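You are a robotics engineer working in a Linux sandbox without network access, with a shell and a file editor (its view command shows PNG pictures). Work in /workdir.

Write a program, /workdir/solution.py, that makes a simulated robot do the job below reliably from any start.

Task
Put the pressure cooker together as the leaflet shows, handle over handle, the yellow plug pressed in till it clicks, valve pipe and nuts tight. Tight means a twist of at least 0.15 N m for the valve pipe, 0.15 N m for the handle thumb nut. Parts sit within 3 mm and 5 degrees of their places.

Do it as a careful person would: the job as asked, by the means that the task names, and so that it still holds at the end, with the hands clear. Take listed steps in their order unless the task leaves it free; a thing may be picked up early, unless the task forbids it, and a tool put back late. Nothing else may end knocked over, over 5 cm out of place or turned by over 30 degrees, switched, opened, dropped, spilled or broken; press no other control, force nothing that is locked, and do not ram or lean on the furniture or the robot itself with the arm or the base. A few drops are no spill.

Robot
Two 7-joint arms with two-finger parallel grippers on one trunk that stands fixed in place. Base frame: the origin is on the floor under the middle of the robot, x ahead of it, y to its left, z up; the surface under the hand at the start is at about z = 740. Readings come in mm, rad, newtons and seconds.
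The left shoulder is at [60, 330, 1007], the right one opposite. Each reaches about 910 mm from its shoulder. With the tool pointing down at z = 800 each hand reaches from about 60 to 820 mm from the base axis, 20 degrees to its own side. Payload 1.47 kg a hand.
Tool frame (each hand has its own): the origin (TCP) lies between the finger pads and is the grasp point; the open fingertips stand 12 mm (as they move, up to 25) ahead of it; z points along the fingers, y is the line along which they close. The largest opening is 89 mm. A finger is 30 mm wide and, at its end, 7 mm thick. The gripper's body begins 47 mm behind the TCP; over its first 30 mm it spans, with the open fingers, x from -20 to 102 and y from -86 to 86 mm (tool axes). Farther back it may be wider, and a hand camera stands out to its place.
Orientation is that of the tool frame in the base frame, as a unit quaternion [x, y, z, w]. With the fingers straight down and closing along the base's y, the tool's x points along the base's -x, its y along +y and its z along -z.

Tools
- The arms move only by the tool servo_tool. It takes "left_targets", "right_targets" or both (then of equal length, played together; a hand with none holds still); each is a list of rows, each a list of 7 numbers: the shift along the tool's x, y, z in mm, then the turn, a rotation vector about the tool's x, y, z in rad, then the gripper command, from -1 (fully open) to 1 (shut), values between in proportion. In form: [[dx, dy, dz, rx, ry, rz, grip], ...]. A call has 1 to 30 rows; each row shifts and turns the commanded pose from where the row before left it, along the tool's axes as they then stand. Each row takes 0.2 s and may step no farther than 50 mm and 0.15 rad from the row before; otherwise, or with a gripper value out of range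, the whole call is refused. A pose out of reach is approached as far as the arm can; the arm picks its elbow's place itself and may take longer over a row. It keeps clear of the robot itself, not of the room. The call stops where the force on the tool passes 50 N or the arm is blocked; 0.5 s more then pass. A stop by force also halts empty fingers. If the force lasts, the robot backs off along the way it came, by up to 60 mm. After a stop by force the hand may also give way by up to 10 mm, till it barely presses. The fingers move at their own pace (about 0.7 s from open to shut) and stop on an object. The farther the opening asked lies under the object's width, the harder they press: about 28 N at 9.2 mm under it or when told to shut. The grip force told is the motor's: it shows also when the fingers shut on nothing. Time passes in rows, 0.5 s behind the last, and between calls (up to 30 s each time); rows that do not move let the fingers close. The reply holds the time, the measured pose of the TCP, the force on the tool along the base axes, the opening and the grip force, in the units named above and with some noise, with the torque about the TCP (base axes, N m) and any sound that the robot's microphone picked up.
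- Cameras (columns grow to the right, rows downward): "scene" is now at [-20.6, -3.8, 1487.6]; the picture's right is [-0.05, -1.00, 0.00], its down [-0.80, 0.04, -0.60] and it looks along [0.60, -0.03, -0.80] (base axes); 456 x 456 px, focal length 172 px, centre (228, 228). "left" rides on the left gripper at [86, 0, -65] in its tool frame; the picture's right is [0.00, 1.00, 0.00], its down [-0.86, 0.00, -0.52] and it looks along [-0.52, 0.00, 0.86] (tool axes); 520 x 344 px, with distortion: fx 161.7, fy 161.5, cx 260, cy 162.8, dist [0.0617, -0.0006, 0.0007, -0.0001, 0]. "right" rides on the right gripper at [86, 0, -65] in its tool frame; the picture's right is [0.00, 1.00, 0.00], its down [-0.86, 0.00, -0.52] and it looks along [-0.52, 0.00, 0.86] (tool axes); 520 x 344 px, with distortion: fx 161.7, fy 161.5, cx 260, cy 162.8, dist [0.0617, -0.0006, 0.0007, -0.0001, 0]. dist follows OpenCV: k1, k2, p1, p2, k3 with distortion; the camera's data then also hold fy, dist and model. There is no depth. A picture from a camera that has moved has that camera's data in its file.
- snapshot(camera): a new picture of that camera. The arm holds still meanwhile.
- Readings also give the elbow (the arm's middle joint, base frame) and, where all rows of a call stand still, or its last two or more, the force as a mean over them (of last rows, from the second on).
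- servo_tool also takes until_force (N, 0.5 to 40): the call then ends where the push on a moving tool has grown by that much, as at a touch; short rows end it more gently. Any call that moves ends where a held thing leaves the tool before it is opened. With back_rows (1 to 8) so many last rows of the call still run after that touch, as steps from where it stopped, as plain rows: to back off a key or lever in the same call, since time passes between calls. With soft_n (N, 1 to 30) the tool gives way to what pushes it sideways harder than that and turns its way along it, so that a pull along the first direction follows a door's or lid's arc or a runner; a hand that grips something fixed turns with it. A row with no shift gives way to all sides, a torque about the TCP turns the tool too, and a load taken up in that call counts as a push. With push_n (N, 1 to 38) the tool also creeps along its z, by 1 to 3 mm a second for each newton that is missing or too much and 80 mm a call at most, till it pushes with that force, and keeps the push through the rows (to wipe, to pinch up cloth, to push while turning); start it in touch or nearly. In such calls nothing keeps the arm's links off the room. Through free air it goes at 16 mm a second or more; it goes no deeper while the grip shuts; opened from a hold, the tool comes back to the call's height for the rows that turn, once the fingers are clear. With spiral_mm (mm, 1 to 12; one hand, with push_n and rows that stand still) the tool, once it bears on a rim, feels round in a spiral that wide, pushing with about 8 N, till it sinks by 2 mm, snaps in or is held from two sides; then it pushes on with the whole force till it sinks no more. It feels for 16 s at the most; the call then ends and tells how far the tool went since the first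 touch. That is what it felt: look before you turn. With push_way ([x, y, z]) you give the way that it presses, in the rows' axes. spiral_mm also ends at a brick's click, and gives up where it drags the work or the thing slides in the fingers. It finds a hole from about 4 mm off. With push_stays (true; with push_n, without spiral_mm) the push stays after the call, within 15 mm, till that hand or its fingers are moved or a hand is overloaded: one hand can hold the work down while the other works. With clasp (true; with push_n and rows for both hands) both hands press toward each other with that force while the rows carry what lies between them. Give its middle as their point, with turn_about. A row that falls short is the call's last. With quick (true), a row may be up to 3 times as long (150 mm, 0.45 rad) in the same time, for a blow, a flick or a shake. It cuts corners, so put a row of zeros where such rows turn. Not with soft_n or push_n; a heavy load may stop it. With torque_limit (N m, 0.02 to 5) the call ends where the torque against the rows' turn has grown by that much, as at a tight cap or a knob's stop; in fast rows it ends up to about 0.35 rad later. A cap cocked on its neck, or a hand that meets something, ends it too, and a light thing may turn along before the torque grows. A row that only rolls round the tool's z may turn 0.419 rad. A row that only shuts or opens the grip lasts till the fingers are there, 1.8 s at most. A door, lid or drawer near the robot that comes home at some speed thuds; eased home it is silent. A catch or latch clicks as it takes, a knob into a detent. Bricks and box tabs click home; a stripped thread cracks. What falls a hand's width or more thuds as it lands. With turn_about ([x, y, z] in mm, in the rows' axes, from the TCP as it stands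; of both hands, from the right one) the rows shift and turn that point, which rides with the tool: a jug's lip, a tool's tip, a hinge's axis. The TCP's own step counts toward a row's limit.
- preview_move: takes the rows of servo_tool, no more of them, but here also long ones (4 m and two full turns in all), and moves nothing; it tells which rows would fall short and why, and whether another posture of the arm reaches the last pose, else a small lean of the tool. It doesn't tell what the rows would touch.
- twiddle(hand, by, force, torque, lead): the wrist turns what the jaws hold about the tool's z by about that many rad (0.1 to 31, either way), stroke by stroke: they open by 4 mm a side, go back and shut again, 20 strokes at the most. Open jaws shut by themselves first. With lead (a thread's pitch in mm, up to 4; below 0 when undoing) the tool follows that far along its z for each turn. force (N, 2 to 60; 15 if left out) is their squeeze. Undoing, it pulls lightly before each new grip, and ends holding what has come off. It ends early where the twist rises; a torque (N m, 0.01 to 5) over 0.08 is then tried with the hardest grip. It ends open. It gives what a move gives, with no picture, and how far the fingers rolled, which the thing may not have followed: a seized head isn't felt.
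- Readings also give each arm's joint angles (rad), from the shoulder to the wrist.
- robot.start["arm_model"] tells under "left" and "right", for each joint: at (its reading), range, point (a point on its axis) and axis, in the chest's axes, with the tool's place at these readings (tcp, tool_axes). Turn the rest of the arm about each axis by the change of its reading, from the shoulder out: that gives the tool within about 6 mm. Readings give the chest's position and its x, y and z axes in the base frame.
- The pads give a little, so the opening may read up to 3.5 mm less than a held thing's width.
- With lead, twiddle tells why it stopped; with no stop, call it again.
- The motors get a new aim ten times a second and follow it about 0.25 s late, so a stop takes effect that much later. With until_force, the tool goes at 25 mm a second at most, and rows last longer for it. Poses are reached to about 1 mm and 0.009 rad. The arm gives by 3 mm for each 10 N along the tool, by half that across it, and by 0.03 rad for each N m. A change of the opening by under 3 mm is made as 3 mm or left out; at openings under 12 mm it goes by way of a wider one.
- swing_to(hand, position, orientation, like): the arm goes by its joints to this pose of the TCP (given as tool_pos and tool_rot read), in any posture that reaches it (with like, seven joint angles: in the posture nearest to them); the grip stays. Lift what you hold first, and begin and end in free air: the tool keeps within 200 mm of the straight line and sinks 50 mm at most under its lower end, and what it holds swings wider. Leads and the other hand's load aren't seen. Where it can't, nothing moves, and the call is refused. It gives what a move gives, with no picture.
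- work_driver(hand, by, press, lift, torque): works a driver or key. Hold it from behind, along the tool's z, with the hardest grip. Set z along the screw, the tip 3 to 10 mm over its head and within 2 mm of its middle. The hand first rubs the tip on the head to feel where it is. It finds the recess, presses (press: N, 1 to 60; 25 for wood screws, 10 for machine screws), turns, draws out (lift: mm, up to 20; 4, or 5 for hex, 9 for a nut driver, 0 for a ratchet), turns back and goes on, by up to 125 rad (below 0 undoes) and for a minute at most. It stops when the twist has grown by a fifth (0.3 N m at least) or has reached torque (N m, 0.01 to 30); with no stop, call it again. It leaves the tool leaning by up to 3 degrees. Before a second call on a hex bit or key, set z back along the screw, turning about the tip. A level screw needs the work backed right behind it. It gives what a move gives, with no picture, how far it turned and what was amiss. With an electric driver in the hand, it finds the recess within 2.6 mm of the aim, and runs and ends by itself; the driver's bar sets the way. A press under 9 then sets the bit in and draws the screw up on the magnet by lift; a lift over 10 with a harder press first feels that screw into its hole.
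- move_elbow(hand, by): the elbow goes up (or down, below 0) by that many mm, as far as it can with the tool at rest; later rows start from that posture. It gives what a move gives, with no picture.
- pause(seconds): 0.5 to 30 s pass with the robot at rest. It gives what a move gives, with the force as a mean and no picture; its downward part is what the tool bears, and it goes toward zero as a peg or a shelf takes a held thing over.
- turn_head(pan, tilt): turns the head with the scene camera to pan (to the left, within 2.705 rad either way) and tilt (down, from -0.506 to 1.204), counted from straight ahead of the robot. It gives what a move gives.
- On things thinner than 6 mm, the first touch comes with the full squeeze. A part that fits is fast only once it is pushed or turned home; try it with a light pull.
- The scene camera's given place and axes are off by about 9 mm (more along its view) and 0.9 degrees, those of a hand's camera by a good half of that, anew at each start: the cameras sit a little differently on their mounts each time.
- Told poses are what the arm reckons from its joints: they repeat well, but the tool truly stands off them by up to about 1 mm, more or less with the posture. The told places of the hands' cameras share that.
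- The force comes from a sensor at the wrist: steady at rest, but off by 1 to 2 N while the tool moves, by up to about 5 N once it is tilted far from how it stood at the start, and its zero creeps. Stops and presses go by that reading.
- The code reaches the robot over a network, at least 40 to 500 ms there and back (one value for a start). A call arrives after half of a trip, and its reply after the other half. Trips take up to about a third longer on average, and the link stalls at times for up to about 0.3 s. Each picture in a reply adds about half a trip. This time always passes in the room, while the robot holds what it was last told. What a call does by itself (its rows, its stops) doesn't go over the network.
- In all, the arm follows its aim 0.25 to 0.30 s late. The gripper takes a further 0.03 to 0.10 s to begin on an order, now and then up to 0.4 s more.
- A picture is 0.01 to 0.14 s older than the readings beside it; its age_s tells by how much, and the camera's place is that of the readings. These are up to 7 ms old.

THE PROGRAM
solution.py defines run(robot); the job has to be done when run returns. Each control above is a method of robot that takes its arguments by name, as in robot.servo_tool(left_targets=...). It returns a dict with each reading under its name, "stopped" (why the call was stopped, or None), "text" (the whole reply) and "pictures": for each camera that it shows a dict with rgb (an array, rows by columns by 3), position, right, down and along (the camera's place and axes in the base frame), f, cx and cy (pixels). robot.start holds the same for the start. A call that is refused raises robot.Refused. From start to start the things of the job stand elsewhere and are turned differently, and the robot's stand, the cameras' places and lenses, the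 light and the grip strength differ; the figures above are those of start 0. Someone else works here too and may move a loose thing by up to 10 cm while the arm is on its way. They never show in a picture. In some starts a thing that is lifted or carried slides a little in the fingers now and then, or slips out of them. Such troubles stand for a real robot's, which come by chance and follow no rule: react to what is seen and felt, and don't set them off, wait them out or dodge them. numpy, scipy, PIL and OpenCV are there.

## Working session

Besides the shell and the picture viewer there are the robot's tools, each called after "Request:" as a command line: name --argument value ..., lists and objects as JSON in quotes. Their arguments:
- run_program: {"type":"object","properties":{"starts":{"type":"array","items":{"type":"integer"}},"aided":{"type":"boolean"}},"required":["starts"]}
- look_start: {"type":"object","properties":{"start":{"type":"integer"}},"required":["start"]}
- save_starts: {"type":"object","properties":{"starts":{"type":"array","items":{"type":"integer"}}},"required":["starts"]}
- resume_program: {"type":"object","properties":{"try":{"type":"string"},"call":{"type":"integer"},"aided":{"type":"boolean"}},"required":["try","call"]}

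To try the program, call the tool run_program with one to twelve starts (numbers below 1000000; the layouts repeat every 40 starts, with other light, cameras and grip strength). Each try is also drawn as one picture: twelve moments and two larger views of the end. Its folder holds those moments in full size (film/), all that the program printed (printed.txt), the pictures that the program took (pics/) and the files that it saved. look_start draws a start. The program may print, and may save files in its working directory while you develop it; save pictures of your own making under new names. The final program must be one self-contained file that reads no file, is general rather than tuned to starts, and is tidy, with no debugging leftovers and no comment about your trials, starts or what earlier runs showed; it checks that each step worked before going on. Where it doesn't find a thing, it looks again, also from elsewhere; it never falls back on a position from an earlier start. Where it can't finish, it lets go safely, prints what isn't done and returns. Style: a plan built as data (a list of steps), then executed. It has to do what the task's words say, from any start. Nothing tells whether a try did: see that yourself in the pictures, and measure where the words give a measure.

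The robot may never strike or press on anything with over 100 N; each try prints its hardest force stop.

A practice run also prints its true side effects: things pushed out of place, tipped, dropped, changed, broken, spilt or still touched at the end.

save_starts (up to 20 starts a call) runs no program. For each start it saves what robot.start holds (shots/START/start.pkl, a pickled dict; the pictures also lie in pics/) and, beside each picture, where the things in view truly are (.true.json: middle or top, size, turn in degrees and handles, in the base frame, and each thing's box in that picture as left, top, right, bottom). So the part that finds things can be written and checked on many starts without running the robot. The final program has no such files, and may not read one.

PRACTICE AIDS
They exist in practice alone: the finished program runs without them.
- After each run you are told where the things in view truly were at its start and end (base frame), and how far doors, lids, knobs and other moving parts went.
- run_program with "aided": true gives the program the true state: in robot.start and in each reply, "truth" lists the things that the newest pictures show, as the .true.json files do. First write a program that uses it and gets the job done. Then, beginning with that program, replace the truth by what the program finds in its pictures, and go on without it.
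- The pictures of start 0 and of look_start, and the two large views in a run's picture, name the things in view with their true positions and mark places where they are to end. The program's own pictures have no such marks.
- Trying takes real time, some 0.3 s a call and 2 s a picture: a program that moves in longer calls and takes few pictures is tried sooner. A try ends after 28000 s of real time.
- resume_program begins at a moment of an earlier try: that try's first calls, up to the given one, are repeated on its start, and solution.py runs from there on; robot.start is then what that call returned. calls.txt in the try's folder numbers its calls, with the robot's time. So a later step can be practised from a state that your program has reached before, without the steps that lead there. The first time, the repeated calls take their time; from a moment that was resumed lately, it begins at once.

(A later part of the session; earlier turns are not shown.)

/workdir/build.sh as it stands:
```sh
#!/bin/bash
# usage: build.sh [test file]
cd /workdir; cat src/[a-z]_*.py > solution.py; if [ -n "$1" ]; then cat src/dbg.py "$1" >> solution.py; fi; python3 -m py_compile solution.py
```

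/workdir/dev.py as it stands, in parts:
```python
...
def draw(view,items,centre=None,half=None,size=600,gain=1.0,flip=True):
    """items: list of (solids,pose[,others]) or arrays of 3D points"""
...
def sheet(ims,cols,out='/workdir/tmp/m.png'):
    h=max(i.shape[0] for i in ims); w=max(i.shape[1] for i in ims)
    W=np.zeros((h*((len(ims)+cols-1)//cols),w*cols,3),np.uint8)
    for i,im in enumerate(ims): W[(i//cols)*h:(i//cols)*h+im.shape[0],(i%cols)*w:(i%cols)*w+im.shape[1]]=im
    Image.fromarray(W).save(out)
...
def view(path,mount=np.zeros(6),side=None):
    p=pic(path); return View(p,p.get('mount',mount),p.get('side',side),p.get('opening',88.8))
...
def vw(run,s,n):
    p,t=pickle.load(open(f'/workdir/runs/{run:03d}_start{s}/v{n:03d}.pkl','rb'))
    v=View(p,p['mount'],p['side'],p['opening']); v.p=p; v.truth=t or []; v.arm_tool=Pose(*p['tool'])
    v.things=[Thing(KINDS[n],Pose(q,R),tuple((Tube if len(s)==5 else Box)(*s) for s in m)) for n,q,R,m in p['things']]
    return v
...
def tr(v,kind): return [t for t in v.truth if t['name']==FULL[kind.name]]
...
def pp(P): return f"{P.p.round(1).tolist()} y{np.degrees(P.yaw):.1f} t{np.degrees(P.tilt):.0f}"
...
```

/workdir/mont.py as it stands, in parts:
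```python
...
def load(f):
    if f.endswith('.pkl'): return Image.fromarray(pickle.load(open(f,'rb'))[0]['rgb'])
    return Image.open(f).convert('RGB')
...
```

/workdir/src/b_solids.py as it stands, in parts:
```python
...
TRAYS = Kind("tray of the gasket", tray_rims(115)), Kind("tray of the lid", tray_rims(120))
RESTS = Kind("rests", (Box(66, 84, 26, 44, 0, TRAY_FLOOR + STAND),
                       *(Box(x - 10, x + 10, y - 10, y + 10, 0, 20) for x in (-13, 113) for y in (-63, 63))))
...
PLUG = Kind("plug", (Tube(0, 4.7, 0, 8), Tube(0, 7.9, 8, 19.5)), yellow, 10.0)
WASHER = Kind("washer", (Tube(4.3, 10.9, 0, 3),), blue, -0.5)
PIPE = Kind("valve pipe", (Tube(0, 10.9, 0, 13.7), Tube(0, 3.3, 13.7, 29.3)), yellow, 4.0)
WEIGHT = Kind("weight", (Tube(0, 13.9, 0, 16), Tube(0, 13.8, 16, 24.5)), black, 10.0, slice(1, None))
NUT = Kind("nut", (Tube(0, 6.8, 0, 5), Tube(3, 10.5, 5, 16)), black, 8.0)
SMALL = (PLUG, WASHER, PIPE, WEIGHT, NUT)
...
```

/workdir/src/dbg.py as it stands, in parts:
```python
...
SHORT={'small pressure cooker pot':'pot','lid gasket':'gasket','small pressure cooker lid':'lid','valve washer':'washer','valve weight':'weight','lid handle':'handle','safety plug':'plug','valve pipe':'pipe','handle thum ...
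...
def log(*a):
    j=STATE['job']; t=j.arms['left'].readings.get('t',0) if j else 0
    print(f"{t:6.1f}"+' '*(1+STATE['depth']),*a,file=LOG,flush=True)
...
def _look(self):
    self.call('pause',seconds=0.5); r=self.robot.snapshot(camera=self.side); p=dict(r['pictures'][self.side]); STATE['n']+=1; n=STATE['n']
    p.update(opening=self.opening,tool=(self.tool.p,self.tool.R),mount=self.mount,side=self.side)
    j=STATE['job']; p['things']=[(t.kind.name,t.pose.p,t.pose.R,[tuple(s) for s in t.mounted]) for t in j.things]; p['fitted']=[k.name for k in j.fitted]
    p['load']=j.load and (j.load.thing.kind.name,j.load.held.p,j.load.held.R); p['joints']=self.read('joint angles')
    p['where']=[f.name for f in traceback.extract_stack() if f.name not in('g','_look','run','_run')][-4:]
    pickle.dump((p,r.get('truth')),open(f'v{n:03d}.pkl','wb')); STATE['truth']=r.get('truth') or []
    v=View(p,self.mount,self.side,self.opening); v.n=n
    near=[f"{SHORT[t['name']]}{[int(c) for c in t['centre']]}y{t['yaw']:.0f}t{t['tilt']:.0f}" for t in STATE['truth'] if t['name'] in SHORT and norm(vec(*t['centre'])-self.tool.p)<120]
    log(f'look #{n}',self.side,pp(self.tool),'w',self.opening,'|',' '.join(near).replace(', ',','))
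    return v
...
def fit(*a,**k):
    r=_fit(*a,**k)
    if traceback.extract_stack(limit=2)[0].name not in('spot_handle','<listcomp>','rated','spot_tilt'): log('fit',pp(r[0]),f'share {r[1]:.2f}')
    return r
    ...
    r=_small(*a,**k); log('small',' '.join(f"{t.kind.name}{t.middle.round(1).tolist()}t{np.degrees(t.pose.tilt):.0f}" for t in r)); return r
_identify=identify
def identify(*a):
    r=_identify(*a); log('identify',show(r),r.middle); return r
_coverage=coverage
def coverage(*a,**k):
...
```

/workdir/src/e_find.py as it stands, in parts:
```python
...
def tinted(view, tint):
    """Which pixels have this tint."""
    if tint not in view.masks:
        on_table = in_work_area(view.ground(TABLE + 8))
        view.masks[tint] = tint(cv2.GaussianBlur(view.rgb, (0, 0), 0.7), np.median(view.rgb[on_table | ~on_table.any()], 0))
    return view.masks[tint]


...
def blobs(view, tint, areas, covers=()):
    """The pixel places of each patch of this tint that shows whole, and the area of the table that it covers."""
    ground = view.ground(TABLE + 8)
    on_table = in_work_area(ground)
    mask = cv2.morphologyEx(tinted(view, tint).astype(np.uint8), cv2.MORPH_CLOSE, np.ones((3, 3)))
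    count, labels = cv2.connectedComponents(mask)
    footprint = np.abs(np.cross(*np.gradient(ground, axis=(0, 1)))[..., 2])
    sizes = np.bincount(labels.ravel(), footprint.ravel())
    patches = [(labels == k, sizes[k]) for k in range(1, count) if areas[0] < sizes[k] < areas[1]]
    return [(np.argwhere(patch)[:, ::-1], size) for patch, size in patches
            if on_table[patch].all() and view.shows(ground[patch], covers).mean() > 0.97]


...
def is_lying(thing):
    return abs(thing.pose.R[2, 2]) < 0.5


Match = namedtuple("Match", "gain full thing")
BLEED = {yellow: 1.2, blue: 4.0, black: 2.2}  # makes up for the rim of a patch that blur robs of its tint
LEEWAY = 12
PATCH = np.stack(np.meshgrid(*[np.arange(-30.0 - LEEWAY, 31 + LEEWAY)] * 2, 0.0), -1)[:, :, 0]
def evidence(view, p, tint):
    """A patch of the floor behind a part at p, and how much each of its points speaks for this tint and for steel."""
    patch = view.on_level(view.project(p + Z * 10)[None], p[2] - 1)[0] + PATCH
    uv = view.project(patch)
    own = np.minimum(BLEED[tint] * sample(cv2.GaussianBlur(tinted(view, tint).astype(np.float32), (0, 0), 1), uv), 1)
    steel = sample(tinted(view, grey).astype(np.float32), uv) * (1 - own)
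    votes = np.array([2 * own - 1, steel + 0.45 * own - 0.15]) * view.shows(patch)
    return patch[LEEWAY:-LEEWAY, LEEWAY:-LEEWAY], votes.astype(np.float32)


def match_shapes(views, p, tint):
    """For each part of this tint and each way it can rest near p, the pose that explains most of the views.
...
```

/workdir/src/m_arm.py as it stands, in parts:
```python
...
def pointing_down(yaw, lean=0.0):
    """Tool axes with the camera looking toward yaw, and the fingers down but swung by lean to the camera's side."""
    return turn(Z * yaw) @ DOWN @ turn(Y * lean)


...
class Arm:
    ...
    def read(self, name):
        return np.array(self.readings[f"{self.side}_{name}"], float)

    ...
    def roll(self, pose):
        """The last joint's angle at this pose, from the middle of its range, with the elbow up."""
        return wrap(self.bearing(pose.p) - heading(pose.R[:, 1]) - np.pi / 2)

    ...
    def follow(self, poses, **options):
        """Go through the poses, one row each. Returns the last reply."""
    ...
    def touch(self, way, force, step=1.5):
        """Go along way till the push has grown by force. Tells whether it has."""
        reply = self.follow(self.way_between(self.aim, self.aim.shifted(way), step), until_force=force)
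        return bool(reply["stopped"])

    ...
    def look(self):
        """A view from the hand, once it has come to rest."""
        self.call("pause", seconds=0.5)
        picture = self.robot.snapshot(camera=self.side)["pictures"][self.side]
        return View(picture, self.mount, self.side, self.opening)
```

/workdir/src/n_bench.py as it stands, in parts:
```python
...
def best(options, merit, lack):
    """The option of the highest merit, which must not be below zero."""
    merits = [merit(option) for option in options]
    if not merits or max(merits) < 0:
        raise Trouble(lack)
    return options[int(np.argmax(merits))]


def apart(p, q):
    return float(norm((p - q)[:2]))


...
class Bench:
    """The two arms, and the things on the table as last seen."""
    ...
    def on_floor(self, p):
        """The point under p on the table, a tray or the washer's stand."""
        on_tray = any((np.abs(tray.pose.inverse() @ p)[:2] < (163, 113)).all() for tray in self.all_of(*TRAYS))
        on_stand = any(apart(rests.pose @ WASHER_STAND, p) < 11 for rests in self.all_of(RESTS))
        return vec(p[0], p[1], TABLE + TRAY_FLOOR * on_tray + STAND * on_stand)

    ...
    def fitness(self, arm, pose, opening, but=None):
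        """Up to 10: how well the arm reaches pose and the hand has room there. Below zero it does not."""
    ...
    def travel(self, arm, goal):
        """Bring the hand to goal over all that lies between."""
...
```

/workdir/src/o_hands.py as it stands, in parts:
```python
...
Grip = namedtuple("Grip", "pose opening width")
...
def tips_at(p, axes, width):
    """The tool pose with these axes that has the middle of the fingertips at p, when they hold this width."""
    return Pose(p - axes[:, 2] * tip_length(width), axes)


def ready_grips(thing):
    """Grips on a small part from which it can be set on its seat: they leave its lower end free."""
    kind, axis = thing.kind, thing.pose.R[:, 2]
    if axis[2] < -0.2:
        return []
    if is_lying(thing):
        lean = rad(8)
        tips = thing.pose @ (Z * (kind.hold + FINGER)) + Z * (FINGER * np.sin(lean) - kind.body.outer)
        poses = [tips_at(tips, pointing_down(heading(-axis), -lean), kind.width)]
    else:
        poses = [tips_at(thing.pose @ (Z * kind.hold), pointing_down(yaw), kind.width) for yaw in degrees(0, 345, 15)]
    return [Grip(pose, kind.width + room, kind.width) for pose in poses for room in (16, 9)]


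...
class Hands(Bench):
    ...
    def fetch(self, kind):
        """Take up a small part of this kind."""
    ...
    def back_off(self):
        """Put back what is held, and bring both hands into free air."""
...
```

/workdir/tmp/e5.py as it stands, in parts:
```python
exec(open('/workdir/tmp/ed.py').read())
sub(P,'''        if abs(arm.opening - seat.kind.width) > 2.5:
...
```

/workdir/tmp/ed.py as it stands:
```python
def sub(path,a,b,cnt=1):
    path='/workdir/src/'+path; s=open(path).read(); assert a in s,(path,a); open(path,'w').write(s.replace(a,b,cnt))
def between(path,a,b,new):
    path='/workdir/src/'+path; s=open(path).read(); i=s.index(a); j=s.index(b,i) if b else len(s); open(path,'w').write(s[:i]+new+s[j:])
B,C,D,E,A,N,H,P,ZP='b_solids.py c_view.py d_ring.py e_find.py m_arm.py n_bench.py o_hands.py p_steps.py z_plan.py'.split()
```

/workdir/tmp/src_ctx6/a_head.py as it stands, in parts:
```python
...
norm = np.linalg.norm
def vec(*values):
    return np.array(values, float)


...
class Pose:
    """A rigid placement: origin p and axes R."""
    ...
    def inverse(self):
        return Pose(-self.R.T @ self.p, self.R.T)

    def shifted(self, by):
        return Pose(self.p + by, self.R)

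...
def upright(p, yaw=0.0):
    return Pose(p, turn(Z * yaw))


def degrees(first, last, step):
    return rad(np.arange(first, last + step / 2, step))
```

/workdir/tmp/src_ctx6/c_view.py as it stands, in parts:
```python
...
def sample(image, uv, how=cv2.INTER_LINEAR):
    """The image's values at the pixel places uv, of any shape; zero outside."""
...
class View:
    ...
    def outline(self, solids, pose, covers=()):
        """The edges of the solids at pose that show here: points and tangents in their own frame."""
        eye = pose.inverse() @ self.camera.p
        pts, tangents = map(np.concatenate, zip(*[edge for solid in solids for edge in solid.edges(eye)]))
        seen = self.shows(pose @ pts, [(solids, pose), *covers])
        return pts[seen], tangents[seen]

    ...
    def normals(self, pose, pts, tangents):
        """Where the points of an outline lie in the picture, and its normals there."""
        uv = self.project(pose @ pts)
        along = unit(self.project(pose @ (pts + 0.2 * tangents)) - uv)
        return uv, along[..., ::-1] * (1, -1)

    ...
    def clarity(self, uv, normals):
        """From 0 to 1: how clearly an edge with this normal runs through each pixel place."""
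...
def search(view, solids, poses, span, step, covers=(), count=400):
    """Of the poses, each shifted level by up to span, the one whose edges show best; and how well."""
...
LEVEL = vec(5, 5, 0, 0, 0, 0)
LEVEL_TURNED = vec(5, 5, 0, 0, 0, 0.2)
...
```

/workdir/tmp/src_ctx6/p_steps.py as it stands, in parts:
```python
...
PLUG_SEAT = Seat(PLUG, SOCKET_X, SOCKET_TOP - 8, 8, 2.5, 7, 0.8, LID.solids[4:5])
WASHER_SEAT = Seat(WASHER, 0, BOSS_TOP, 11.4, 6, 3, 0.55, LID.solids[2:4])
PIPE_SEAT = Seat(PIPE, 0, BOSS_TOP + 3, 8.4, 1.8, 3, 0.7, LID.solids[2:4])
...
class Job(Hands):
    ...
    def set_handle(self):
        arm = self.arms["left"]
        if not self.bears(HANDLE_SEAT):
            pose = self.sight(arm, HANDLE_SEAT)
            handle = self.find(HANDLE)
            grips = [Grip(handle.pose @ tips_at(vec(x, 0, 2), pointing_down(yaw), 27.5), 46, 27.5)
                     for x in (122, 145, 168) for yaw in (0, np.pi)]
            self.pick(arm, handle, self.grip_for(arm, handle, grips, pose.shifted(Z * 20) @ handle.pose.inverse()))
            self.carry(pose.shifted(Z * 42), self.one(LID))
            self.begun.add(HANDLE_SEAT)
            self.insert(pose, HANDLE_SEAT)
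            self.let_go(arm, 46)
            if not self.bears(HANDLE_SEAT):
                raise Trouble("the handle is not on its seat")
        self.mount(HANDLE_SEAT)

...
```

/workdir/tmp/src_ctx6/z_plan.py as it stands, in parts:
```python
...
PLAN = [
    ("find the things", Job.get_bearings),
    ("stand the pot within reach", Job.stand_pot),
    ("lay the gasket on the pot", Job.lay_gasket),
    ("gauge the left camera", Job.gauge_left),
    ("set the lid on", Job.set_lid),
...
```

```bash
cd /workdir && cat > tmp/g8.py <<'EOF'
exec(open('/workdir/dev.py').read())
import time
for run,s,n,k in [(37,9,40,PLUG),(37,9,34,PLUG),(37,11,52,PIPE),(44,25,75,WEIGHT),(44,25,149,WEIGHT)]:
    v=vw(run,s,n); t=min(tr(v,k),key=lambda t:apart(vec(*t['centre']),v.camera.p)); c=vec(*t['centre'])
    j=Bench.__new__(Bench); j.things=v.things; print(s,n,c,t['tilt'],t['yaw'],j.on_floor(c)); t0=time.time()
    for m in match_shapes([v],j.on_floor(c),k.tint):
        pose,share=fit([v],m.thing.solids,m.thing.pose,LEVEL_TURNED if is_lying(m.thing) else LEVEL,(1.6,1.2),pivot=Z*m.thing.kind.height/2)
        pts,tg=v.outline(m.thing.solids,pose); cl=v.clarity(*v.normals(pose,pts,tg))
        print('   ',m.thing.kind.name,pp(pose),round(m.gain),m.full,round(share,2),'clarity',cl.mean().round(2),cl.sum().round(0))
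    print(time.time()-t0)
EOF
python3 tmp/g8.py
```

```text
9 40 [ 505. -387.  752.] 90 -100.0 [ 505. -387.  744.]
    valve pipe [504.2, -386.8, 744.0] y0.0 t0 296 472.0 0.39 clarity 0.32 39.0
    plug [514.7, -388.3, 751.9] y171.8 t90 293 315.0 0.68 clarity 0.34 32.0
    plug [504.4, -388.5, 744.0] y0.0 t0 273 276.0 0.64 clarity 0.28 16.0
    plug [502.6, -386.8, 763.5] y180.0 t180 235 245.0 0.41 clarity 0.28 27.0
    valve pipe [507.9, -379.8, 754.9] y-121.4 t90 217 493.0 0.43 clarity 0.18 20.0
    valve pipe [497.9, -389.7, 759.8] y-162.9 t116 194 553.0 0.35 clarity 0.17 18.0
    valve pipe [506.5, -387.8, 773.3] y180.0 t180 163 616.0 0.32 clarity 0.32 24.0
0.40823793411254883
9 34 [ 505. -387.  752.] 90 -100.0 [ 505. -387.  744.]
    valve pipe [504.4, -388.1, 744.0] y0.0 t0 291 466.0 0.48 clarity 0.29 36.0
    plug [514.5, -388.0, 751.9] y173.7 t90 288 307.0 0.56 clarity 0.34 32.0
    plug [503.9, -386.8, 744.0] y0.0 t0 269 272.0 0.52 clarity 0.29 17.0
    plug [501.9, -386.4, 763.5] y180.0 t180 233 243.0 0.63 clarity 0.38 38.0
    valve pipe [507.5, -379.9, 754.9] y-120.0 t90 212 493.0 0.54 clarity 0.22 25.0
    valve pipe [502.6, -394.2, 759.8] y-106.2 t116 188 571.0 0.32 clarity 0.25 27.0
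    valve pipe [506.2, -386.6, 773.3] y180.0 t180 168 601.0 0.49 clarity 0.33 25.0
0.3896195888519287
11 52 [ 829. -345.  751.] 90 37.0 [ 829. -345.  740.]
    valve pipe [840.3, -333.7, 750.9] y-137.3 t90 399 517.0 0.75 clarity 0.41 48.0
    valve pipe [839.3, -335.5, 755.8] y44.7 t116 375 622.0 0.7 clarity 0.32 34.0
    valve pipe [835.9, -340.6, 740.0] y0.0 t0 332 536.0 0.52 clarity 0.21 27.0
    plug [834.4, -338.0, 740.0] y0.0 t0 311 319.0 0.48 clarity 0.26 16.0
    plug [841.7, -349.9, 747.9] y120.4 t90 305 346.0 0.57 clarity 0.2 16.0
    plug [835.8, -339.2, 759.5] y180.0 t180 267 279.0 0.51 clarity 0.18 18.0
    valve pipe [829.8, -336.8, 769.3] y180.0 t180 209 709.0 0.37 clarity 0.31 25.0
0.38732457160949707
25 75 [ 677. -288.  758.] 90 -1.0 [ 677. -288.  744.]
    weight [677.9, -301.5, 757.9] y89.6 t90 517 613.0 0.84 clarity 0.37 63.0
    weight [678.0, -289.2, 768.5] y180.0 t180 327 448.5 0.65 clarity 0.3 42.0
    nut [675.7, -291.3, 754.5] y89.7 t90 277 367.0 0.75 clarity 0.48 47.0
    nut [676.0, -282.3, 744.0] y0.0 t0 261 448.0 0.37 clarity 0.13 13.0
    nut [675.0, -283.5, 760.0] y180.0 t180 245 416.0 0.35 clarity 0.12 14.0
    weight [678.3, -284.7, 744.0] y0.0 t0 88 865.5 0.67 clarity 0.32 44.0
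0.31015563011169434
25 149 [ 679. -288.  758.] 90 -1.0 [ 679. -288.  744.]
    weight [679.6, -301.3, 757.9] y88.9 t90 441 601.5 0.86 clarity 0.43 60.0
    weight [680.8, -287.1, 744.0] y0.0 t0 388 870.5 0.52 clarity 0.21 29.0
    nut [677.3, -282.6, 744.0] y0.0 t0 340 443.0 0.39 clarity 0.14 14.0
    nut [669.9, -276.0, 754.5] y-41.9 t90 320 390.0 0.47 clarity 0.13 15.0
    nut [677.4, -282.8, 760.0] y180.0 t180 308 413.0 0.28 clarity 0.1 12.0
    weight [679.9, -288.1, 768.5] y180.0 t180 248 449.5 0.57 clarity 0.18 24.0
0.3405947685241699
```

```bash
cd /workdir && python3 - <<'EOF'
exec(open('tmp/ed.py').read())
sub(E,'''BLEED = {yellow: 1.2, blue: 4.0, black: 2.2}  # makes up for the rim of a patch that blur robs of its tint
''','''RIM_LEVEL = {yellow: 0.62, blue: 0.12, black: 0.25}  # where a part's true rim lies in its blurred mask
''')
sub(E,'''    own = np.minimum(BLEED[tint] * sample(cv2.GaussianBlur(tinted(view, tint).astype(np.float32), (0, 0), 1), uv), 1)
''','''    soft, level = cv2.GaussianBlur(tinted(view, tint).astype(np.float32), (0, 0), 1), RIM_LEVEL[tint]
    own = np.interp(sample(soft, uv), (level - 0.12, level + 0.12), (0, 1))
''')
EOF
cat > tmp/sp2.py <<'EOF'
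exec(open('/workdir/dev.py').read())
from multiprocessing import Pool
def one(f):
    run,s=int(f.split('/')[-2][:3]),int(f.split('/')[-2].split('start')[1]); n=int(f[-7:-4])
    p=pickle.load(open(f,'rb'))[0]
    if 'inspect' not in p['where']: return []
    v=vw(run,s,n)
    if not (860<v.camera.p[2]<935): return []
    j=Bench.__new__(Bench); j.things=v.things; out=[]
    for k in SMALL:
        for t in tr(v,k):
            c=vec(*t['centre'])
            if c[2]<800 and apart(c,v.camera.p)<50 and k is not WASHER:
                R=[]
                for m in match_shapes([v],j.on_floor(c),k.tint):
                    pose,share=fit([v],m.thing.solids,m.thing.pose,LEVEL_TURNED if is_lying(m.thing) else LEVEL,(1.6,1.2),pivot=Z*m.thing.kind.height/2)
                    tl=np.degrees(pose.tilt); ok=m.thing.kind is k and abs(tl-t['tilt'])<12
                    R.append((ok,m.gain,m.full,share,m.thing.kind.name,round(tl)))
                out.append((f'{s}/{n} {k.name} t{t["tilt"]}',R))
    return out
fs=sorted(f for r in sys.argv[1:] for f in glob.glob(f'/workdir/runs/{r}_start*/v*.pkl'))
with Pool(2) as P: R=sum(P.map(one,fs,8),[])
pickle.dump(R,open('/workdir/tmp/sp2.pkl','wb'))
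for name,f in [('gain',lambda r:r[1]),('g*(.6+s)',lambda r:r[1]*(.6+r[3])),('g*(.2+s)',lambda r:r[1]*(.2+r[3]))]:
    M=sorted((max([f(r) for r in L if r[0]],default=0)/f(w),n,w[4],w[5]) for n,L in R for w in [max([r for r in L if not r[0]],key=f)])
    print(name,len(M),[(round(a,2),*b) for a,*b in M[:12]])
EOF
OMP_NUM_THREADS=1 python3 tmp/sp2.py 044 037 035
```

```text
gain 304 [(np.float32(0.59), '7/44 valve pipe t90', 'plug', 0), (np.float32(0.85), '7/32 valve pipe t90', 'plug', 0), (np.float32(0.87), '17/39 nut t0', 'weight', 90), (np.float32(1.0), '15/32 nut t0', 'nut', 180), (np.float32(1.0), '21/50 valve pipe t115', 'valve pipe', 0), (np.float32(1.04), '17/34 valve pipe t0', 'plug', 0), (np.float32(1.04), '17/47 plug t90', 'plug', 0), (np.float32(1.04), '28/75 plug t0', 'plug', 180), (np.float32(1.04), '9/40 plug t90', 'plug', 0), (np.float32(1.04), '9/50 plug t90', 'plug', 0), (np.float32(1.04), '7/33 nut t0', 'nut', 180), (np.float32(1.04), '25/36 plug t0', 'plug', 180)]
g*(.6+s) 304 [(np.float32(0.7), '7/44 valve pipe t90', 'plug', 0), (np.float32(0.85), '7/32 valve pipe t90', 'plug', 0), (np.float32(0.87), '17/39 nut t0', 'weight', 90), (np.float32(0.95), '21/50 valve pipe t115', 'valve pipe', 90), (np.float32(1.08), '9/40 plug t90', 'plug', 0), (np.float32(1.09), '36/32 valve pipe t90', 'plug', 0), (np.float32(1.09), '9/34 plug t90', 'plug', 0), (np.float32(1.1), '36/46 valve pipe t90', 'plug', 0), (np.float32(1.12), '23/35 plug t90', 'plug', 0), (np.float32(1.14), '26/37 plug t90', 'plug', 0), (np.float32(1.16), '21/52 valve pipe t90', 'valve pipe', 116), (np.float32(1.16), '11/52 valve pipe t90', 'valve pipe', 116)]
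g*(.2+s) 304 [(np.float32(0.74), '7/44 valve pipe t90', 'plug', 180), (np.float32(0.85), '7/32 valve pipe t90', 'plug', 0), (np.float32(0.87), '17/39 nut t0', 'weight', 90), (np.float32(0.93), '21/50 valve pipe t115', 'valve pipe', 90), (np.float32(1.05), '36/32 valve pipe t90', 'plug', 0), (np.float32(1.07), '36/46 valve pipe t90', 'plug', 0), (np.float32(1.1), '9/40 plug t90', 'plug', 0), (np.float32(1.12), '9/34 plug t90', 'plug', 0), (np.float32(1.14), '23/35 plug t90', 'plug', 0), (np.float32(1.15), '11/52 valve pipe t90', 'valve pipe', 116), (np.float32(1.16), '26/37 plug t90', 'plug', 0), (np.float32(1.18), '21/52 valve pipe t90', 'valve pipe', 116)]
```

```bash
cd /workdir && ls -d runs/03[57]_start{7,17,21,36} 2>/dev/null; cat > tmp/g7.py <<'EOF'
exec(open('/workdir/dev.py').read())
ims=[];ims2=[]
import copy
for run,s,n,k in [(35,7,44,PIPE),(35,7,32,PIPE),(37,7,44,PIPE),(37,7,32,PIPE),(37,17,39,NUT),(44,17,39,NUT),(35,21,50,PIPE),(35,36,32,PIPE),(37,17,34,PIPE),(44,17,34,PIPE),(37,9,40,PLUG),(44,23,35,PLUG)]:
    try: v=vw(run,s,n); t=min(tr(v,k),key=lambda t:apart(vec(*t['centre']),v.camera.p))
    except Exception: continue
    c=vec(*t['centre'])
    if apart(c,v.camera.p)>50: continue
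    half=26*161/norm(c-v.camera.p)
    j=Bench.__new__(Bench); j.things=v.things
    g,f,th=match_shapes([v],j.on_floor(c),k.tint)[0]; print(run,s,n,th.kind.name,round(g),f,pp(th.pose))
    ims.append(draw(v,[],centre=c,half=half,size=170,flip=False))
    m=v.rgb.copy(); m[tinted(v,grey)]=(0,255,255); m[tinted(v,k.tint)]=(255,0,255); w=copy.copy(v); w.rgb=m
    ims2.append(draw(w,[(th.solids,th.pose)],centre=c,half=half,size=170,flip=False))
sheet(ims+ims2,len(ims))
EOF
python3 tmp/g7.py
```

```text
runs/035_start17
runs/035_start21
runs/035_start36
runs/035_start7
runs/037_start17
runs/037_start21
runs/037_start7
37 7 44 plug 249 310.0 [816.7, -194.9, 740.0] y0.0 t0
37 7 32 plug 280 322.0 [817.6, -194.9, 740.0] y0.0 t0
44 17 39 nut 453 485.0 [509.1, -444.1, 744.0] y0.0 t0
35 21 50 valve pipe 385 455.0 [683.3, -371.8, 744.0] y0.0 t0
35 36 32 valve pipe 319 531.0 [807.6, -303.9, 750.9] y150.0 t90
37 17 34 valve pipe 299 473.0 [684.1, -420.0, 744.0] y0.0 t0
37 9 40 plug 285 315.0 [514.8, -387.0, 751.9] y180.0 t90
44 23 35 plug 252 303.0 [572.8, -179.9, 751.9] y-45.0 t90
```

View /workdir/tmp/m.png

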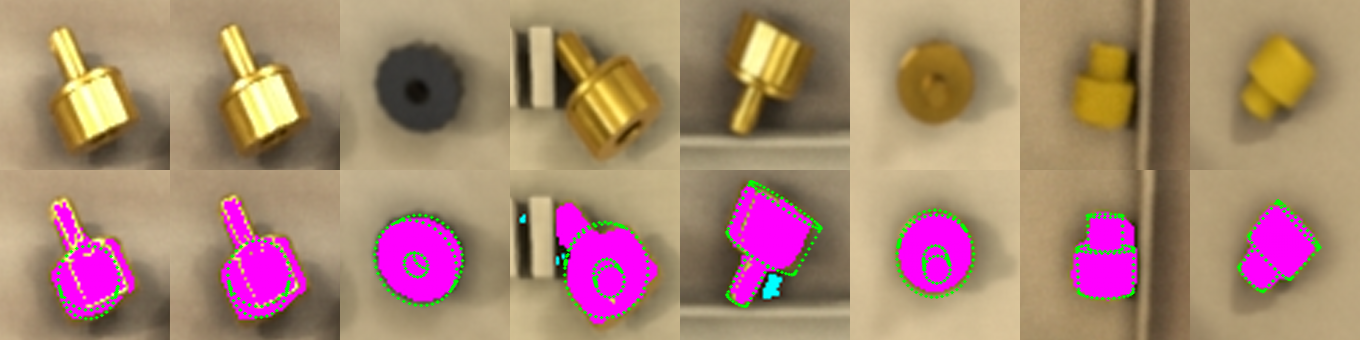

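```bash
cd /workdir && python3 - <<'EOF'
exec(open('tmp/ed.py').read())
sub(E,'''        view.masks[tint] = tint(cv2.GaussianBlur(view.rgb, (0, 0), 0.7), np.median(view.rgb[on_table | ~on_table.any()], 0))
''','''        mask = tint(cv2.GaussianBlur(view.rgb, (0, 0), 0.7), np.median(view.rgb[on_table | ~on_table.any()], 0))
        view.masks[tint] = cv2.morphologyEx(mask.astype(np.uint8), cv2.MORPH_CLOSE, np.ones((3, 3))) > 0
''')
sub(E,'''    mask = cv2.morphologyEx(tinted(view, tint).astype(np.uint8), cv2.MORPH_CLOSE, np.ones((3, 3)))
    count, labels = cv2.connectedComponents(mask)
''','''    count, labels = cv2.connectedComponents(tinted(view, tint).astype(np.uint8))
''')
sub(E,'yellow: 0.62','yellow: 0.56')
EOF
OMP_NUM_THREADS=1 python3 tmp/sp2.py 044 037 035 | sed 's/np.float32//g'
```

```text
gain 304 [((0.87), '17/39 nut t0', 'weight', 90), ((1.0), '15/32 nut t0', 'nut', 180), ((1.03), '21/50 valve pipe t115', 'valve pipe', 0), ((1.03), '16/32 plug t90', 'plug', 0), ((1.04), '7/33 nut t0', 'nut', 180), ((1.05), '17/47 plug t90', 'plug', 0), ((1.05), '27/44 nut t0', 'nut', 180), ((1.05), '9/91 nut t0', 'nut', 180), ((1.05), '23/35 plug t90', 'plug', 0), ((1.05), '9/40 plug t90', 'plug', 0), ((1.05), '17/104 nut t0', 'nut', 180), ((1.06), '9/44 plug t90', 'plug', 0)]
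g*(.6+s) 304 [((0.87), '17/39 nut t0', 'weight', 90), ((0.92), '21/50 valve pipe t115', 'valve pipe', 0), ((1.07), '11/52 valve pipe t90', 'valve pipe', 116), ((1.09), '9/40 plug t90', 'plug', 0), ((1.09), '36/32 valve pipe t90', 'valve pipe', 0), ((1.1), '7/46 valve pipe t90', 'valve pipe', 116), ((1.1), '9/34 plug t90', 'plug', 0), ((1.11), '23/35 plug t90', 'plug', 0), ((1.13), '27/44 plug t90', 'plug', 0), ((1.14), '26/37 plug t90', 'plug', 0), ((1.15), '21/52 valve pipe t90', 'valve pipe', 116), ((1.15), '7/44 valve pipe t90', 'plug', 0)]
g*(.2+s) 304 [((0.87), '21/50 valve pipe t115', 'valve pipe', 0), ((0.87), '17/39 nut t0', 'weight', 90), ((1.01), '36/32 valve pipe t90', 'plug', 0), ((1.06), '11/52 valve pipe t90', 'valve pipe', 116), ((1.1), '7/46 valve pipe t90', 'valve pipe', 116), ((1.11), '9/40 plug t90', 'plug', 0), ((1.13), '9/34 plug t90', 'plug', 0), ((1.13), '23/35 plug t90', 'plug', 0), ((1.16), '27/44 plug t90', 'plug', 0), ((1.16), '26/37 plug t90', 'plug', 0), ((1.17), '21/52 valve pipe t90', 'valve pipe', 116), ((1.19), '11/52 valve pipe t90', 'valve pipe', 116)]
```

```bash
cd /workdir && python3 - <<'EOF'
exec(open('tmp/ed.py').read())
sub(B,'blue, -0.5)','blue)')
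sub(P,'BOSS_TOP, 11.4, 6, 3','BOSS_TOP, 11.4, 4, 3')
sub(H,'''        if is_lying(thing):
            arm.touch(-Z * 6, 3)
''','''        if is_lying(thing) or thing.kind is WASHER:
            arm.touch(-Z * 6, 3)  # down to the floor, or past the washer's underside
''')
sub(P,'''            grips = [Grip(handle.pose @ tips_at(vec(x, 0, 2), pointing_down(yaw), 27.5), 46, 27.5)
                     for x in (122, 145, 168) for yaw in (0, np.pi)]
''','''            grips = [Grip(handle.pose @ tips_at(vec(x, 0, z), pointing_down(yaw), 27.5), 46, 27.5)
                     for x, z in ((122, 2), (145, 2), (168, 2), (168, 9.8)) for yaw in (0, np.pi)]
''')
EOF
cat > tmp/drop.py <<'EOF'

def truths(kind): return [(t['centre'],t['tilt']) for t in STATE['truth'] if SHORT.get(t['name'],'?') in kind.name]
def drops(job):
    rng=np.random.default_rng(int(job.arms['left'].read('tool_pos').sum()*10)); lost=set(); res=[]
    for kind in KINDS_:
        if kind in lost: continue
        log('=====','drop test',kind.name); notes=[]
        for tried in range(4):
            try:
                job.fetch(kind); arm,thing,grip,held=job.load
                over=job.one(TRAYS[0]).pose@vec(rng.uniform(-70,30),rng.uniform(-40,40),170)
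                pose=best([upright(over,y) for y in degrees(0,350,10)],lambda P:(lambda g:min(job.fitness(arm,g,30),5)+(job.fitness(arm,g,30)>0)*(1+np.cos(arm.roll(g))))(P@held.inverse()),'no room')
                job.travel(arm,pose@held.inverse()); arm.look()
                t=min(truths(kind),key=lambda t:norm(vec(*t[0])-over),default=None)
                ok=t and norm(vec(*t[0])-over-Z*kind.height/2)<5 and t[1]<8
                notes.append(f"t{np.degrees(thing.pose.tilt):.0f}"+('' if ok else f" BAD{t and ((vec(*t[0])-over-Z*kind.height/2).round(),t[1])} #{STATE['n']}"))
                job.travel(arm,Pose(over+Z*rng.uniform(-90,-30),grip.pose.R))
                arm.grip=0.1; job.load=None
                arm.follow([arm.aim.shifted(vec(*rng.uniform(-1,1,2)*8,40)*k) for k in (1,2,3)]); arm.aim=arm.tool
                break
            except Trouble as e:
                log('!!!!!',e); notes.append(str(e)[:50]+f" #{STATE['n']}"); job.back_off()
                if 'not found' in str(e): lost.add(kind); break
        else: lost.add(kind)
        res.append(kind.name+': '+', '.join(notes))
    print(' | '.join(res))
KINDS_=[PLUG,WASHER,PIPE,WEIGHT,NUT]*3
PLAN[6:]=[('drops',drops),PLAN[-1]]
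EOF
./build.sh tmp/drop.py
```

```text
(no output)
```

Request:
run_program --starts '[5,32,34,37]' --aided true

```text
start 5: the program ran to its end; ended at 1741 s after 1082 calls; force stops 0; side effects: none; picture: runs/047_start5/film.png
truly, at the start (base frame, mm): small pressure cooker pot middle [617.0, 77.0, 805.0], turned -90.0 degrees; lid gasket middle [660.0, -244.0, 756.0], turned -93.0 degrees; small pressure cooker lid middle [640.0, 394.0, 767.0], turned -175.0 degrees; valve washer middle [687.0, -210.0, 753.0], turned -93.0 degrees; valve weight middle [498.0, -299.0, 757.0], turned 99.0 degrees; lid handle middle [489.0, 380.0, 753.0], turned -85.0 degrees; safety plug middle [490.0, -331.0, 752.0], turned -159.0 degrees; valve pipe middle [678.0, -280.0, 759.0], turned -93.0 degrees; handle thumb nut middle [511.0, -137.0, 752.0], turned 35.0 degrees; handle thumb nut middle [527.0, -245.0, 752.0], turned 14.0 degrees; beige tray middle [610.0, -241.0, 746.0], turned -93.0 degrees; brown tray middle [613.0, 392.0, 746.0], turned -85.0 degrees
truly, at the end (base frame, mm): small pressure cooker pot middle [505.0, 91.0, 805.0], turned 120.0 degrees; small pressure cooker lid middle [528.0, 50.0, 877.0], turned 120.0 degrees; valve weight middle [608.0, -242.0, 758.0], turned 123.0 degrees; lid handle middle [489.0, 380.0, 753.0], turned -85.0 degrees; valve pipe middle [579.0, -231.0, 759.0], turned -86.0 degrees; handle thumb nut middle [557.0, -230.0, 752.0], turned -153.0 degrees; handle thumb nut middle [492.0, -254.0, 755.0], turned 90.0 degrees; brown tray middle [613.0, 392.0, 746.0], turned -85.0 degrees; beige tray middle [614.0, -240.0, 746.0], turned -93.0 degrees; yellow t-shirt middle [712.0, -501.0, 762.0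], its own corners (two of the hem, then the upper outer ends) [[661.0, -524.0, 743.0], [716.0, -495.0, 742.0], [744.0, -562.0, 741.0], [668.0, -386.0, 741.0]], the middle of its top edge [757.0, -465.0, 742.0], 22% lying open
plug: t90 | washer: t0 | valve pipe: t0 | weight: t0 | nut: the fingers missed the nut #59, t0, the robot refused: row 3 steps farther than a row  #63, t0 | plug: t90, the robot refused: row 3 steps farther than a row  #79, the fingers missed the plug #95, the fingers missed the plug #98, the fingers missed the plug #101 | washer: t0 BAD(array([-2.,  0., -0.]), 180) #105 | valve pipe: t0, the robot refused: row 3 steps farther than a row  #109, t0, the robot refused: row 3 steps farther than a row  #118, t0 | weight: t0 | nut: t0, the robot refused: row 3 steps farther than a row  #135, t90, the robot refused: row 3 steps farther than a row  #139, t90, the robot refused: row 3 steps farther than a row  #149, there is no room to lay the nut down #154 | washer: t0 BAD(array([ 0.,  0., -0.]), 180) #158, the robot refused: row 3 steps farther than a row  #158, t0 BAD(array([-1., -0., -0.]), 179) #165 | valve pipe: there is no room to lay the nut down #169, there is no room to lay the nut down #173, there is no room to lay the nut down #177, there is no room to lay the nut down #181 | weight: t0
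The pressure cooker is put together.

start 32: the program ran to its end; ended at 2000 s after 1215 calls; force stops 0; side effects: none; picture: runs/047_start32/film.png
truly, at the start (base frame, mm): small pressure cooker pot middle [622.0, -53.0, 805.0], turned -3.0 degrees; lid gasket middle [665.0, -335.0, 756.0], turned -90.0 degrees; small pressure cooker lid middle [653.0, 365.0, 767.0], turned 109.0 degrees; valve washer middle [690.0, -300.0, 753.0], turned -90.0 degrees; valve weight middle [625.0, -335.0, 757.0], turned -90.0 degrees; lid handle middle [469.0, 356.0, 753.0], turned -90.0 degrees; safety plug middle [517.0, -289.0, 752.0], turned 8.0 degrees; valve pipe middle [685.0, -370.0, 759.0], turned -90.0 degrees; handle thumb nut middle [509.0, -184.0, 748.0], turned -2.0 degrees; handle thumb nut middle [521.0, -329.0, 752.0], turned 119.0 degrees
truly, at the end (base frame, mm): small pressure cooker pot middle [506.0, 40.0, 805.0], turned 120.0 degrees; small pressure cooker lid middle [529.0, 1.0, 877.0], turned 120.0 degrees; valve weight middle [651.0, -305.0, 757.0], turned -135.0 degrees; lid handle middle [469.0, 356.0, 753.0], turned -90.0 degrees; safety plug middle [538.0, -400.0, 752.0], turned -109.0 degrees; brown tray middle [600.0, 341.0, 746.0], turned -91.0 degrees; beige tray middle [618.0, -338.0, 746.0], turned -89.0 degrees; yellow t-shirt middle [711.0, -601.0, 762.0], its own corners (two of the hem, then the upper outer ends) [[661.0, -624.0, 743.0], [716.0, -595.0, 742.0], [744.0, -662.0, 741.0], [668.0, -486.0, 741.0]], the middle of its top edge [757.0, -565.0, 742.0], 22% lying open
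lay the gasket on the pot: there is no room to take the gasket
plug: t90 | washer: t0, the robot refused: row 3 steps farther than a row  #51, t0 BAD(array([-0.,  0.,  0.]), 180) #58, the robot refused: row 3 steps farther than a row  #58, t0 BAD(array([-1.,  0., -0.]), 180) #65 | valve pipe: t0 | weight: t0 | nut: t0, the robot refused: row 3 steps farther than a row  #77, t0, the robot refused: row 3 steps farther than a row  #81, t0 | plug: t90 | washer: the fingers met something on their way to the wash #98, t0 BAD(array([ 1., -1., -0.]), 180) #105 | valve pipe: t90, the robot refused: row 3 steps farther than a row  #109, the valve pipe could not be taken up #131, t90 | weight: t0 | nut: t0 | plug: t90 | washer: the fingers met something on their way to the wash #162, the fingers missed the washer #165, t0 BAD(array([-0., -0., -0.]), 180) #169 | valve pipe: t90 | weight: t0, the robot refused: row 3 steps farther than a row  #180, t90 | nut: t0, the robot refused: row 3 steps farther than a row  #198, t0
The pressure cooker is put together.

start 34: the program ran to its end; ended at 1376 s after 899 calls; force stops 0; side effects: none; picture: runs/047_start34/film.png
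truly, at the start (base frame, mm): small pressure cooker pot middle [661.0, 98.0, 805.0], turned 167.0 degrees; lid gasket middle [715.0, -235.0, 756.0], turned -90.0 degrees; small pressure cooker lid middle [658.0, 406.0, 767.0], turned -87.0 degrees; valve washer middle [740.0, -200.0, 753.0], turned -90.0 degrees; valve weight middle [675.0, -235.0, 757.0], turned -90.0 degrees; lid handle middle [513.0, 426.0, 753.0], turned -88.0 degrees; safety plug middle [558.0, -312.0, 752.0], turned -120.0 degrees; valve pipe middle [735.0, -270.0, 759.0], turned -90.0 degrees; handle thumb nut middle [545.0, -67.0, 748.0], turned -170.0 degrees; handle thumb nut middle [575.0, -272.0, 752.0], turned 105.0 degrees
truly, at the end (base frame, mm): small pressure cooker pot middle [521.0, 141.0, 805.0], turned 121.0 degrees; small pressure cooker lid middle [546.0, 102.0, 877.0], turned 120.0 degrees; valve weight middle [591.0, -219.0, 757.0], turned -69.0 degrees; lid handle middle [513.0, 426.0, 753.0], turned -88.0 degrees; safety plug middle [613.0, -216.0, 752.0], turned 7.0 degrees; valve pipe middle [766.0, -298.0, 755.0], turned 156.0 degrees; handle thumb nut middle [545.0, -67.0, 748.0], turned -170.0 degrees; brown tray middle [638.0, 431.0, 746.0], turned -88.0 degrees; beige tray middle [666.0, -234.0, 746.0], turned -90.0 degrees; yellow t-shirt middle [762.0, -501.0, 762.0], its own corners (two of the hem, then the upper outer ends) [[711.0, -524.0, 743.0], [766.0, -495.0, 742.0], [794.0, -562.0, 741.0], [718.0, -386.0, 741.0]], the middle of its top edge [807.0, -465.0, 742.0], 22% lying open
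plug: t90, the robot refused: row 3 steps farther than a row  #40, t90 | washer: t0, the robot refused: row 3 steps farther than a row  #53, t0 BAD(array([ 1., -0.,  0.]), 180) #60, the robot refused: row 3 steps farther than a row  #60, the right arm did not get through: stopped in row  #66, the right arm did not get through: stopped in row  #75 | valve pipe: t0, the robot refused: row 3 steps farther than a row  #79, t0 | weight: the right arm did not get through: stopped in row  #88, t90 | nut: the fingers met something on their way to the nut #105, t0 | plug: t90 | valve pipe: t0 | weight: t90 | nut: the fingers met something on their way to the nut #131, t0 | plug: t90 | valve pipe: t0 | weight: there is no room to lay the weight down #145, the weight is no longer where it was seen #148, the weight is no longer where it was seen #151, the weight is no longer where it was seen #154 | nut: the fingers met something on their way to the nut #157, there is no room to lay the nut down #159, the fingers met something on their way to the nut #162, the fingers met something on their way to the nut #167
The pressure cooker is put together.

start 37: the program ran to its end; ended at 853 s after 654 calls; force stops 0; side effects: none; picture: runs/047_start37/film.png
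truly, at the start (base frame, mm): small pressure cooker pot middle [711.0, 82.0, 805.0], turned -4.0 degrees; lid gasket middle [665.0, -285.0, 756.0], turned -90.0 degrees; small pressure cooker lid middle [660.0, 347.0, 767.0], turned -179.0 degrees; valve washer middle [690.0, -250.0, 753.0], turned -90.0 degrees; valve weight middle [625.0, -285.0, 757.0], turned -90.0 degrees; lid handle middle [509.0, 345.0, 753.0], turned -89.0 degrees; safety plug middle [547.0, -254.0, 752.0], turned 179.0 degrees; valve pipe middle [685.0, -320.0, 759.0], turned -90.0 degrees; handle thumb nut middle [474.0, -290.0, 752.0], turned -3.0 degrees; handle thumb nut middle [542.0, -323.0, 752.0], turned -164.0 degrees; beige tray middle [615.0, -285.0, 746.0], turned -90.0 degrees
truly, at the end (base frame, mm): small pressure cooker pot middle [507.0, 41.0, 805.0], turned 120.0 degrees; small pressure cooker lid middle [531.0, 1.0, 877.0], turned 119.0 degrees; valve weight middle [558.0, -325.0, 757.0], turned -94.0 degrees; lid handle middle [509.0, 345.0, 753.0], turned -89.0 degrees; safety plug middle [501.0, -184.0, 754.0], turned -79.0 degrees; handle thumb nut middle [523.0, -257.0, 755.0], turned 108.0 degrees; brown tray middle [634.0, 347.0, 746.0], turned -89.0 degrees; beige tray middle [617.0, -286.0, 746.0], turned -90.0 degrees; yellow t-shirt middle [712.0, -551.0, 762.0], its own corners (two of the hem, then the upper outer ends) [[661.0, -574.0, 743.0], [716.0, -545.0, 742.0], [744.0, -612.0, 741.0], [668.0, -436.0, 741.0]], the middle of its top edge [757.0, -515.0, 742.0], 22% lying open
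plug: t90 | washer: t0 | valve pipe: t0 | weight: t0 | nut: t0 | plug: t90 | washer: t0 | valve pipe: t0 | weight: t0 | nut: t0 | plug: t90 | washer: t0 | valve pipe: t0 | weight: t0 | nut: t90
The pressure cooker is put together.
```

```bash
cd /workdir && sed -i 's/vec(\*rng.uniform(-1,1,2)\*8,40)\*k/way*k/; s/arm.grip=0.1; job.load=None/arm.grip=0.1; job.load=None; way=vec(*rng.uniform(-1,1,2)*8,40)/' tmp/drop.py && cat > tmp/fl.py <<'EOF'
# fl.py run start n... : the log round the given looks, and a picture of each with the known things drawn in
exec(open('/workdir/dev.py').read())
import re
run=int(sys.argv[1]); ims=[]
for a in sys.argv[2:]:
    s,n=map(int,a.split('/')); L=open(f'/workdir/runs/{run:03d}_start{s}/log.txt').read().split('\n')
    i=next(i for i,l in enumerate(L) if f'look #{n} ' in l)
    k=max(k for k in range(i+12) if k<len(L) and ('identify' in L[k]) and k<=i+4)
    m=max(q for q in range(k) if 'small' in L[q]); n0=int(re.search(r'#(\d+)',L[m-1])[1]) if '#' in L[m-1] else n
    e=next(q for q in range(i,len(L)) if '!!!!!' in L[q] or q==len(L)-1 or q>i+14)
    print('--',a)
    for l in L[k:e+1]:
        if 'coverage' in l or '< find' in l or '! take' in l or '! shift' in l or '> shift' in l: continue
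        l=re.sub(r'\s+',' ',l.replace(', ',',')).replace('until_force','uf'); l=re.sub(r'stopped in row (\d+) \(\w+ hand\): the (\w+).*',r'S\1 \2',l); l=re.sub(r'Tz \S+ ','',l)
        if 'look' in l: l=re.sub(r'(look #\d+).*\|',r'\1',l)
        print(l[:150])
    c=vec(*map(float,re.findall(r'-?\d+\.?\d*',L[k].split('[')[-1])))
    v=vw(run,s,n0); w=vw(run,s,n)
    for u in (v,w):
        im=draw(u,[(t.solids,t.pose) for t in w.things if t.kind in (*SMALL,RESTS,TRAYS[0]) and len(u.outline(t.solids,t.pose)[0])],centre=c,half=50,size=250,flip=False); cv2.putText(im,a,(3,14),0,.5,(255,0,0),1); ims.append(im)
sheet(ims,6)
EOF
python3 tmp/fl.py 47 5/59 5/95 5/154 32/98 32/165 32/131
```

```text
-- 5/59
 510.1 identify nut [510.8,-136.8,744.0] y0.0 t0 [ 510.8 -136.8 752. ]
 510.1 > take right nut [510.8,-136.8,744.0] y0.0 t0 ([510.8,-146.9,781.7] y-90.0 t156,31.00,21.00)
 513.7 . right {} [ 505.5 -261. 821.2] F [ 0. -0.5 -0.3] w 30.8 
 521.3 look #59 nut[511,-137,752]y35t0 nut[527,-245,752]y14t0
 524.1 . right {'uf': 5} [ 511.1 -147.3 785.1] F [-0.1 -0.7 -0.4] w 30.8 
 526.4 . right {'uf': 4} [ 510.8 -146.8 781.7] F [ 0. -0.3 -0.5] w 30.8 
 527.9 . right {} [ 512.6 -147.7 785.3] F [ 0.2 -1.9 5.4] w 0.0 
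 527.9 !!!!! the fingers missed the nut
-- 5/95
 877.2 identify plug [597.3,-287.4,751.9] y-153.6 t90 [ 588.6 -291.8 751.9]
 877.2 > take right plug [597.3,-287.4,751.9] y-153.6 t90 ([584.1,-282.7,781.7] y-63.6 t156,29.50,19.50)
 880.1 . right {} [ 520.5 -188.5 821.2] F [-0.2 -0.6 0.1] w 31.2 
 886.0 look #95 washer[563,-235,745]y-84t180 weight[637,-311,757]y104t0 plug[588,-292,752]y113t90 pipe[593,-255,759]y-96t0 nut[523,-303,752]y17t0
 888.7 . right {'uf': 5} [ 584.6 -282.8 784.4] F [-0.3 -0.5 -0.1] w 28.5 
 893.5 . right {'uf': 3} [ 584.3 -283. 778.8] F [ 0.1 -0.6 -0.1] w 28.5 
 894.8 . right {} [ 584.3 -282.8 779.1] F [ 0.3 -0.2 0.4] w 12.9 
 894.8 !!!!! the fingers missed the plug
-- 5/154
1494.5 identify nut [557.8,-231.0,760.0] y180.0 t180 [ 557.8 -231. 752. ]
1494.5 !!!!! there is no room to lay the nut down
-- 32/98
 902.6 identify washer [600.5,-327.2,744.0] y0.0 t0 [ 600.5 -327.2 745.5]
 902.6 > take right washer [600.5,-327.2,744.0] y0.0 t0 ([593.5,-323.2,768.9] y-30.0 t180,31.80,21.80)
 906.0 . right {} [ 533.1 -223.8 815. ] F [-0.2 0.3 0.4] w 32.0 
 912.2 look #98 washer[601,-328,745]y108t180 weight[575,-360,757]y-90t0 plug[609,-357,752]y76t90 pipe[547,-286,755]y-81t90 nut[627,-333,752]y11t0 nut[
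 914.9 . right {'uf': 5} [ 593.1 -322.9 784.6] F [-1. 0.3 -0.4] w 32.0 S6 force
 914.9 !!!!! the fingers met something on their way to the washer
-- 32/165
1609.2 identify washer [598.7,-370.7,744.0] y0.0 t0 [ 598.7 -370.7 745.5]
1609.2 > take right washer [598.7,-370.7,744.0] y0.0 t0 ([598.7,-370.7,768.9] y-75.0 t180,37.80,21.80)
1616.7 look #165 washer[599,-371,745]y42t180 weight[496,-354,757]y155t0 plug[534,-395,752]y-110t90 pipe[567,-299,753]y140t116 nut[686,-353,752]y11t0 n
1619.6 . right {'uf': 5} [ 599.6 -371.6 774.6] F [-1.4 -1.4 3.8] w 37.6 
1625.4 . right {'uf': 3} [ 598.7 -371.4 774.2] F [-0.5 -0.9 0.6] w 37.6 S3 force
1626.9 . right {} [ 599. -371.6 773.5] F [-0.3 -0.2 -0.2] w 0.0 
1626.9 !!!!! the fingers missed the washer
-- 32/131
1257.7 identify valve pipe [583.5,-333.7,759.8] y-166.2 t116 [ 596.3 -330.5 753.4]
1257.7 > take right valve pipe [583.5,-333.7,759.8] y-166.2 t116 ([581.8,-334.1,777.7] y13.8 t180,31.80,21.80)
1261.9 . right {} [ 529.5 -226.6 822.9] F [-0.2 0.4 -0.1] w 32.3 
1266.9 look #131 washer[599,-372,745]y42t180 weight[534,-354,757]y-178t0 pipe[597,-331,753]y172t116 nut[646,-312,752]y90t0
1269.8 . right {'uf': 5} [ 581.8 -334.3 780.4] F [-0.5 0. 0.3] w 32.3 
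1276.9 . right {'uf': 3} [ 581.6 -333.9 775.2] F [-0.3 0. 0.3] w 32.3 
1278.4 . right {} [ 581.6 -333.9 775.5] F [-0.4 0.2 0.5] w 21.4 
1278.4 < take [1.9,0.0,15.7] y179.4 t64
1279.9 > lay_down [519.0,-265.1,754.9] y18.3 t90
1286.2 . right {'uf': 3} [ 510.7 -265.4 772.6] F [-0.6 0.2 0.5] w 21.4 S10 force
1287.5 . right {} [ 510.7 -265.3 772.6] F [-0.6 0.5 0.1] w 32.0 
1288.8 !!!!! the valve pipe could not be taken up
```

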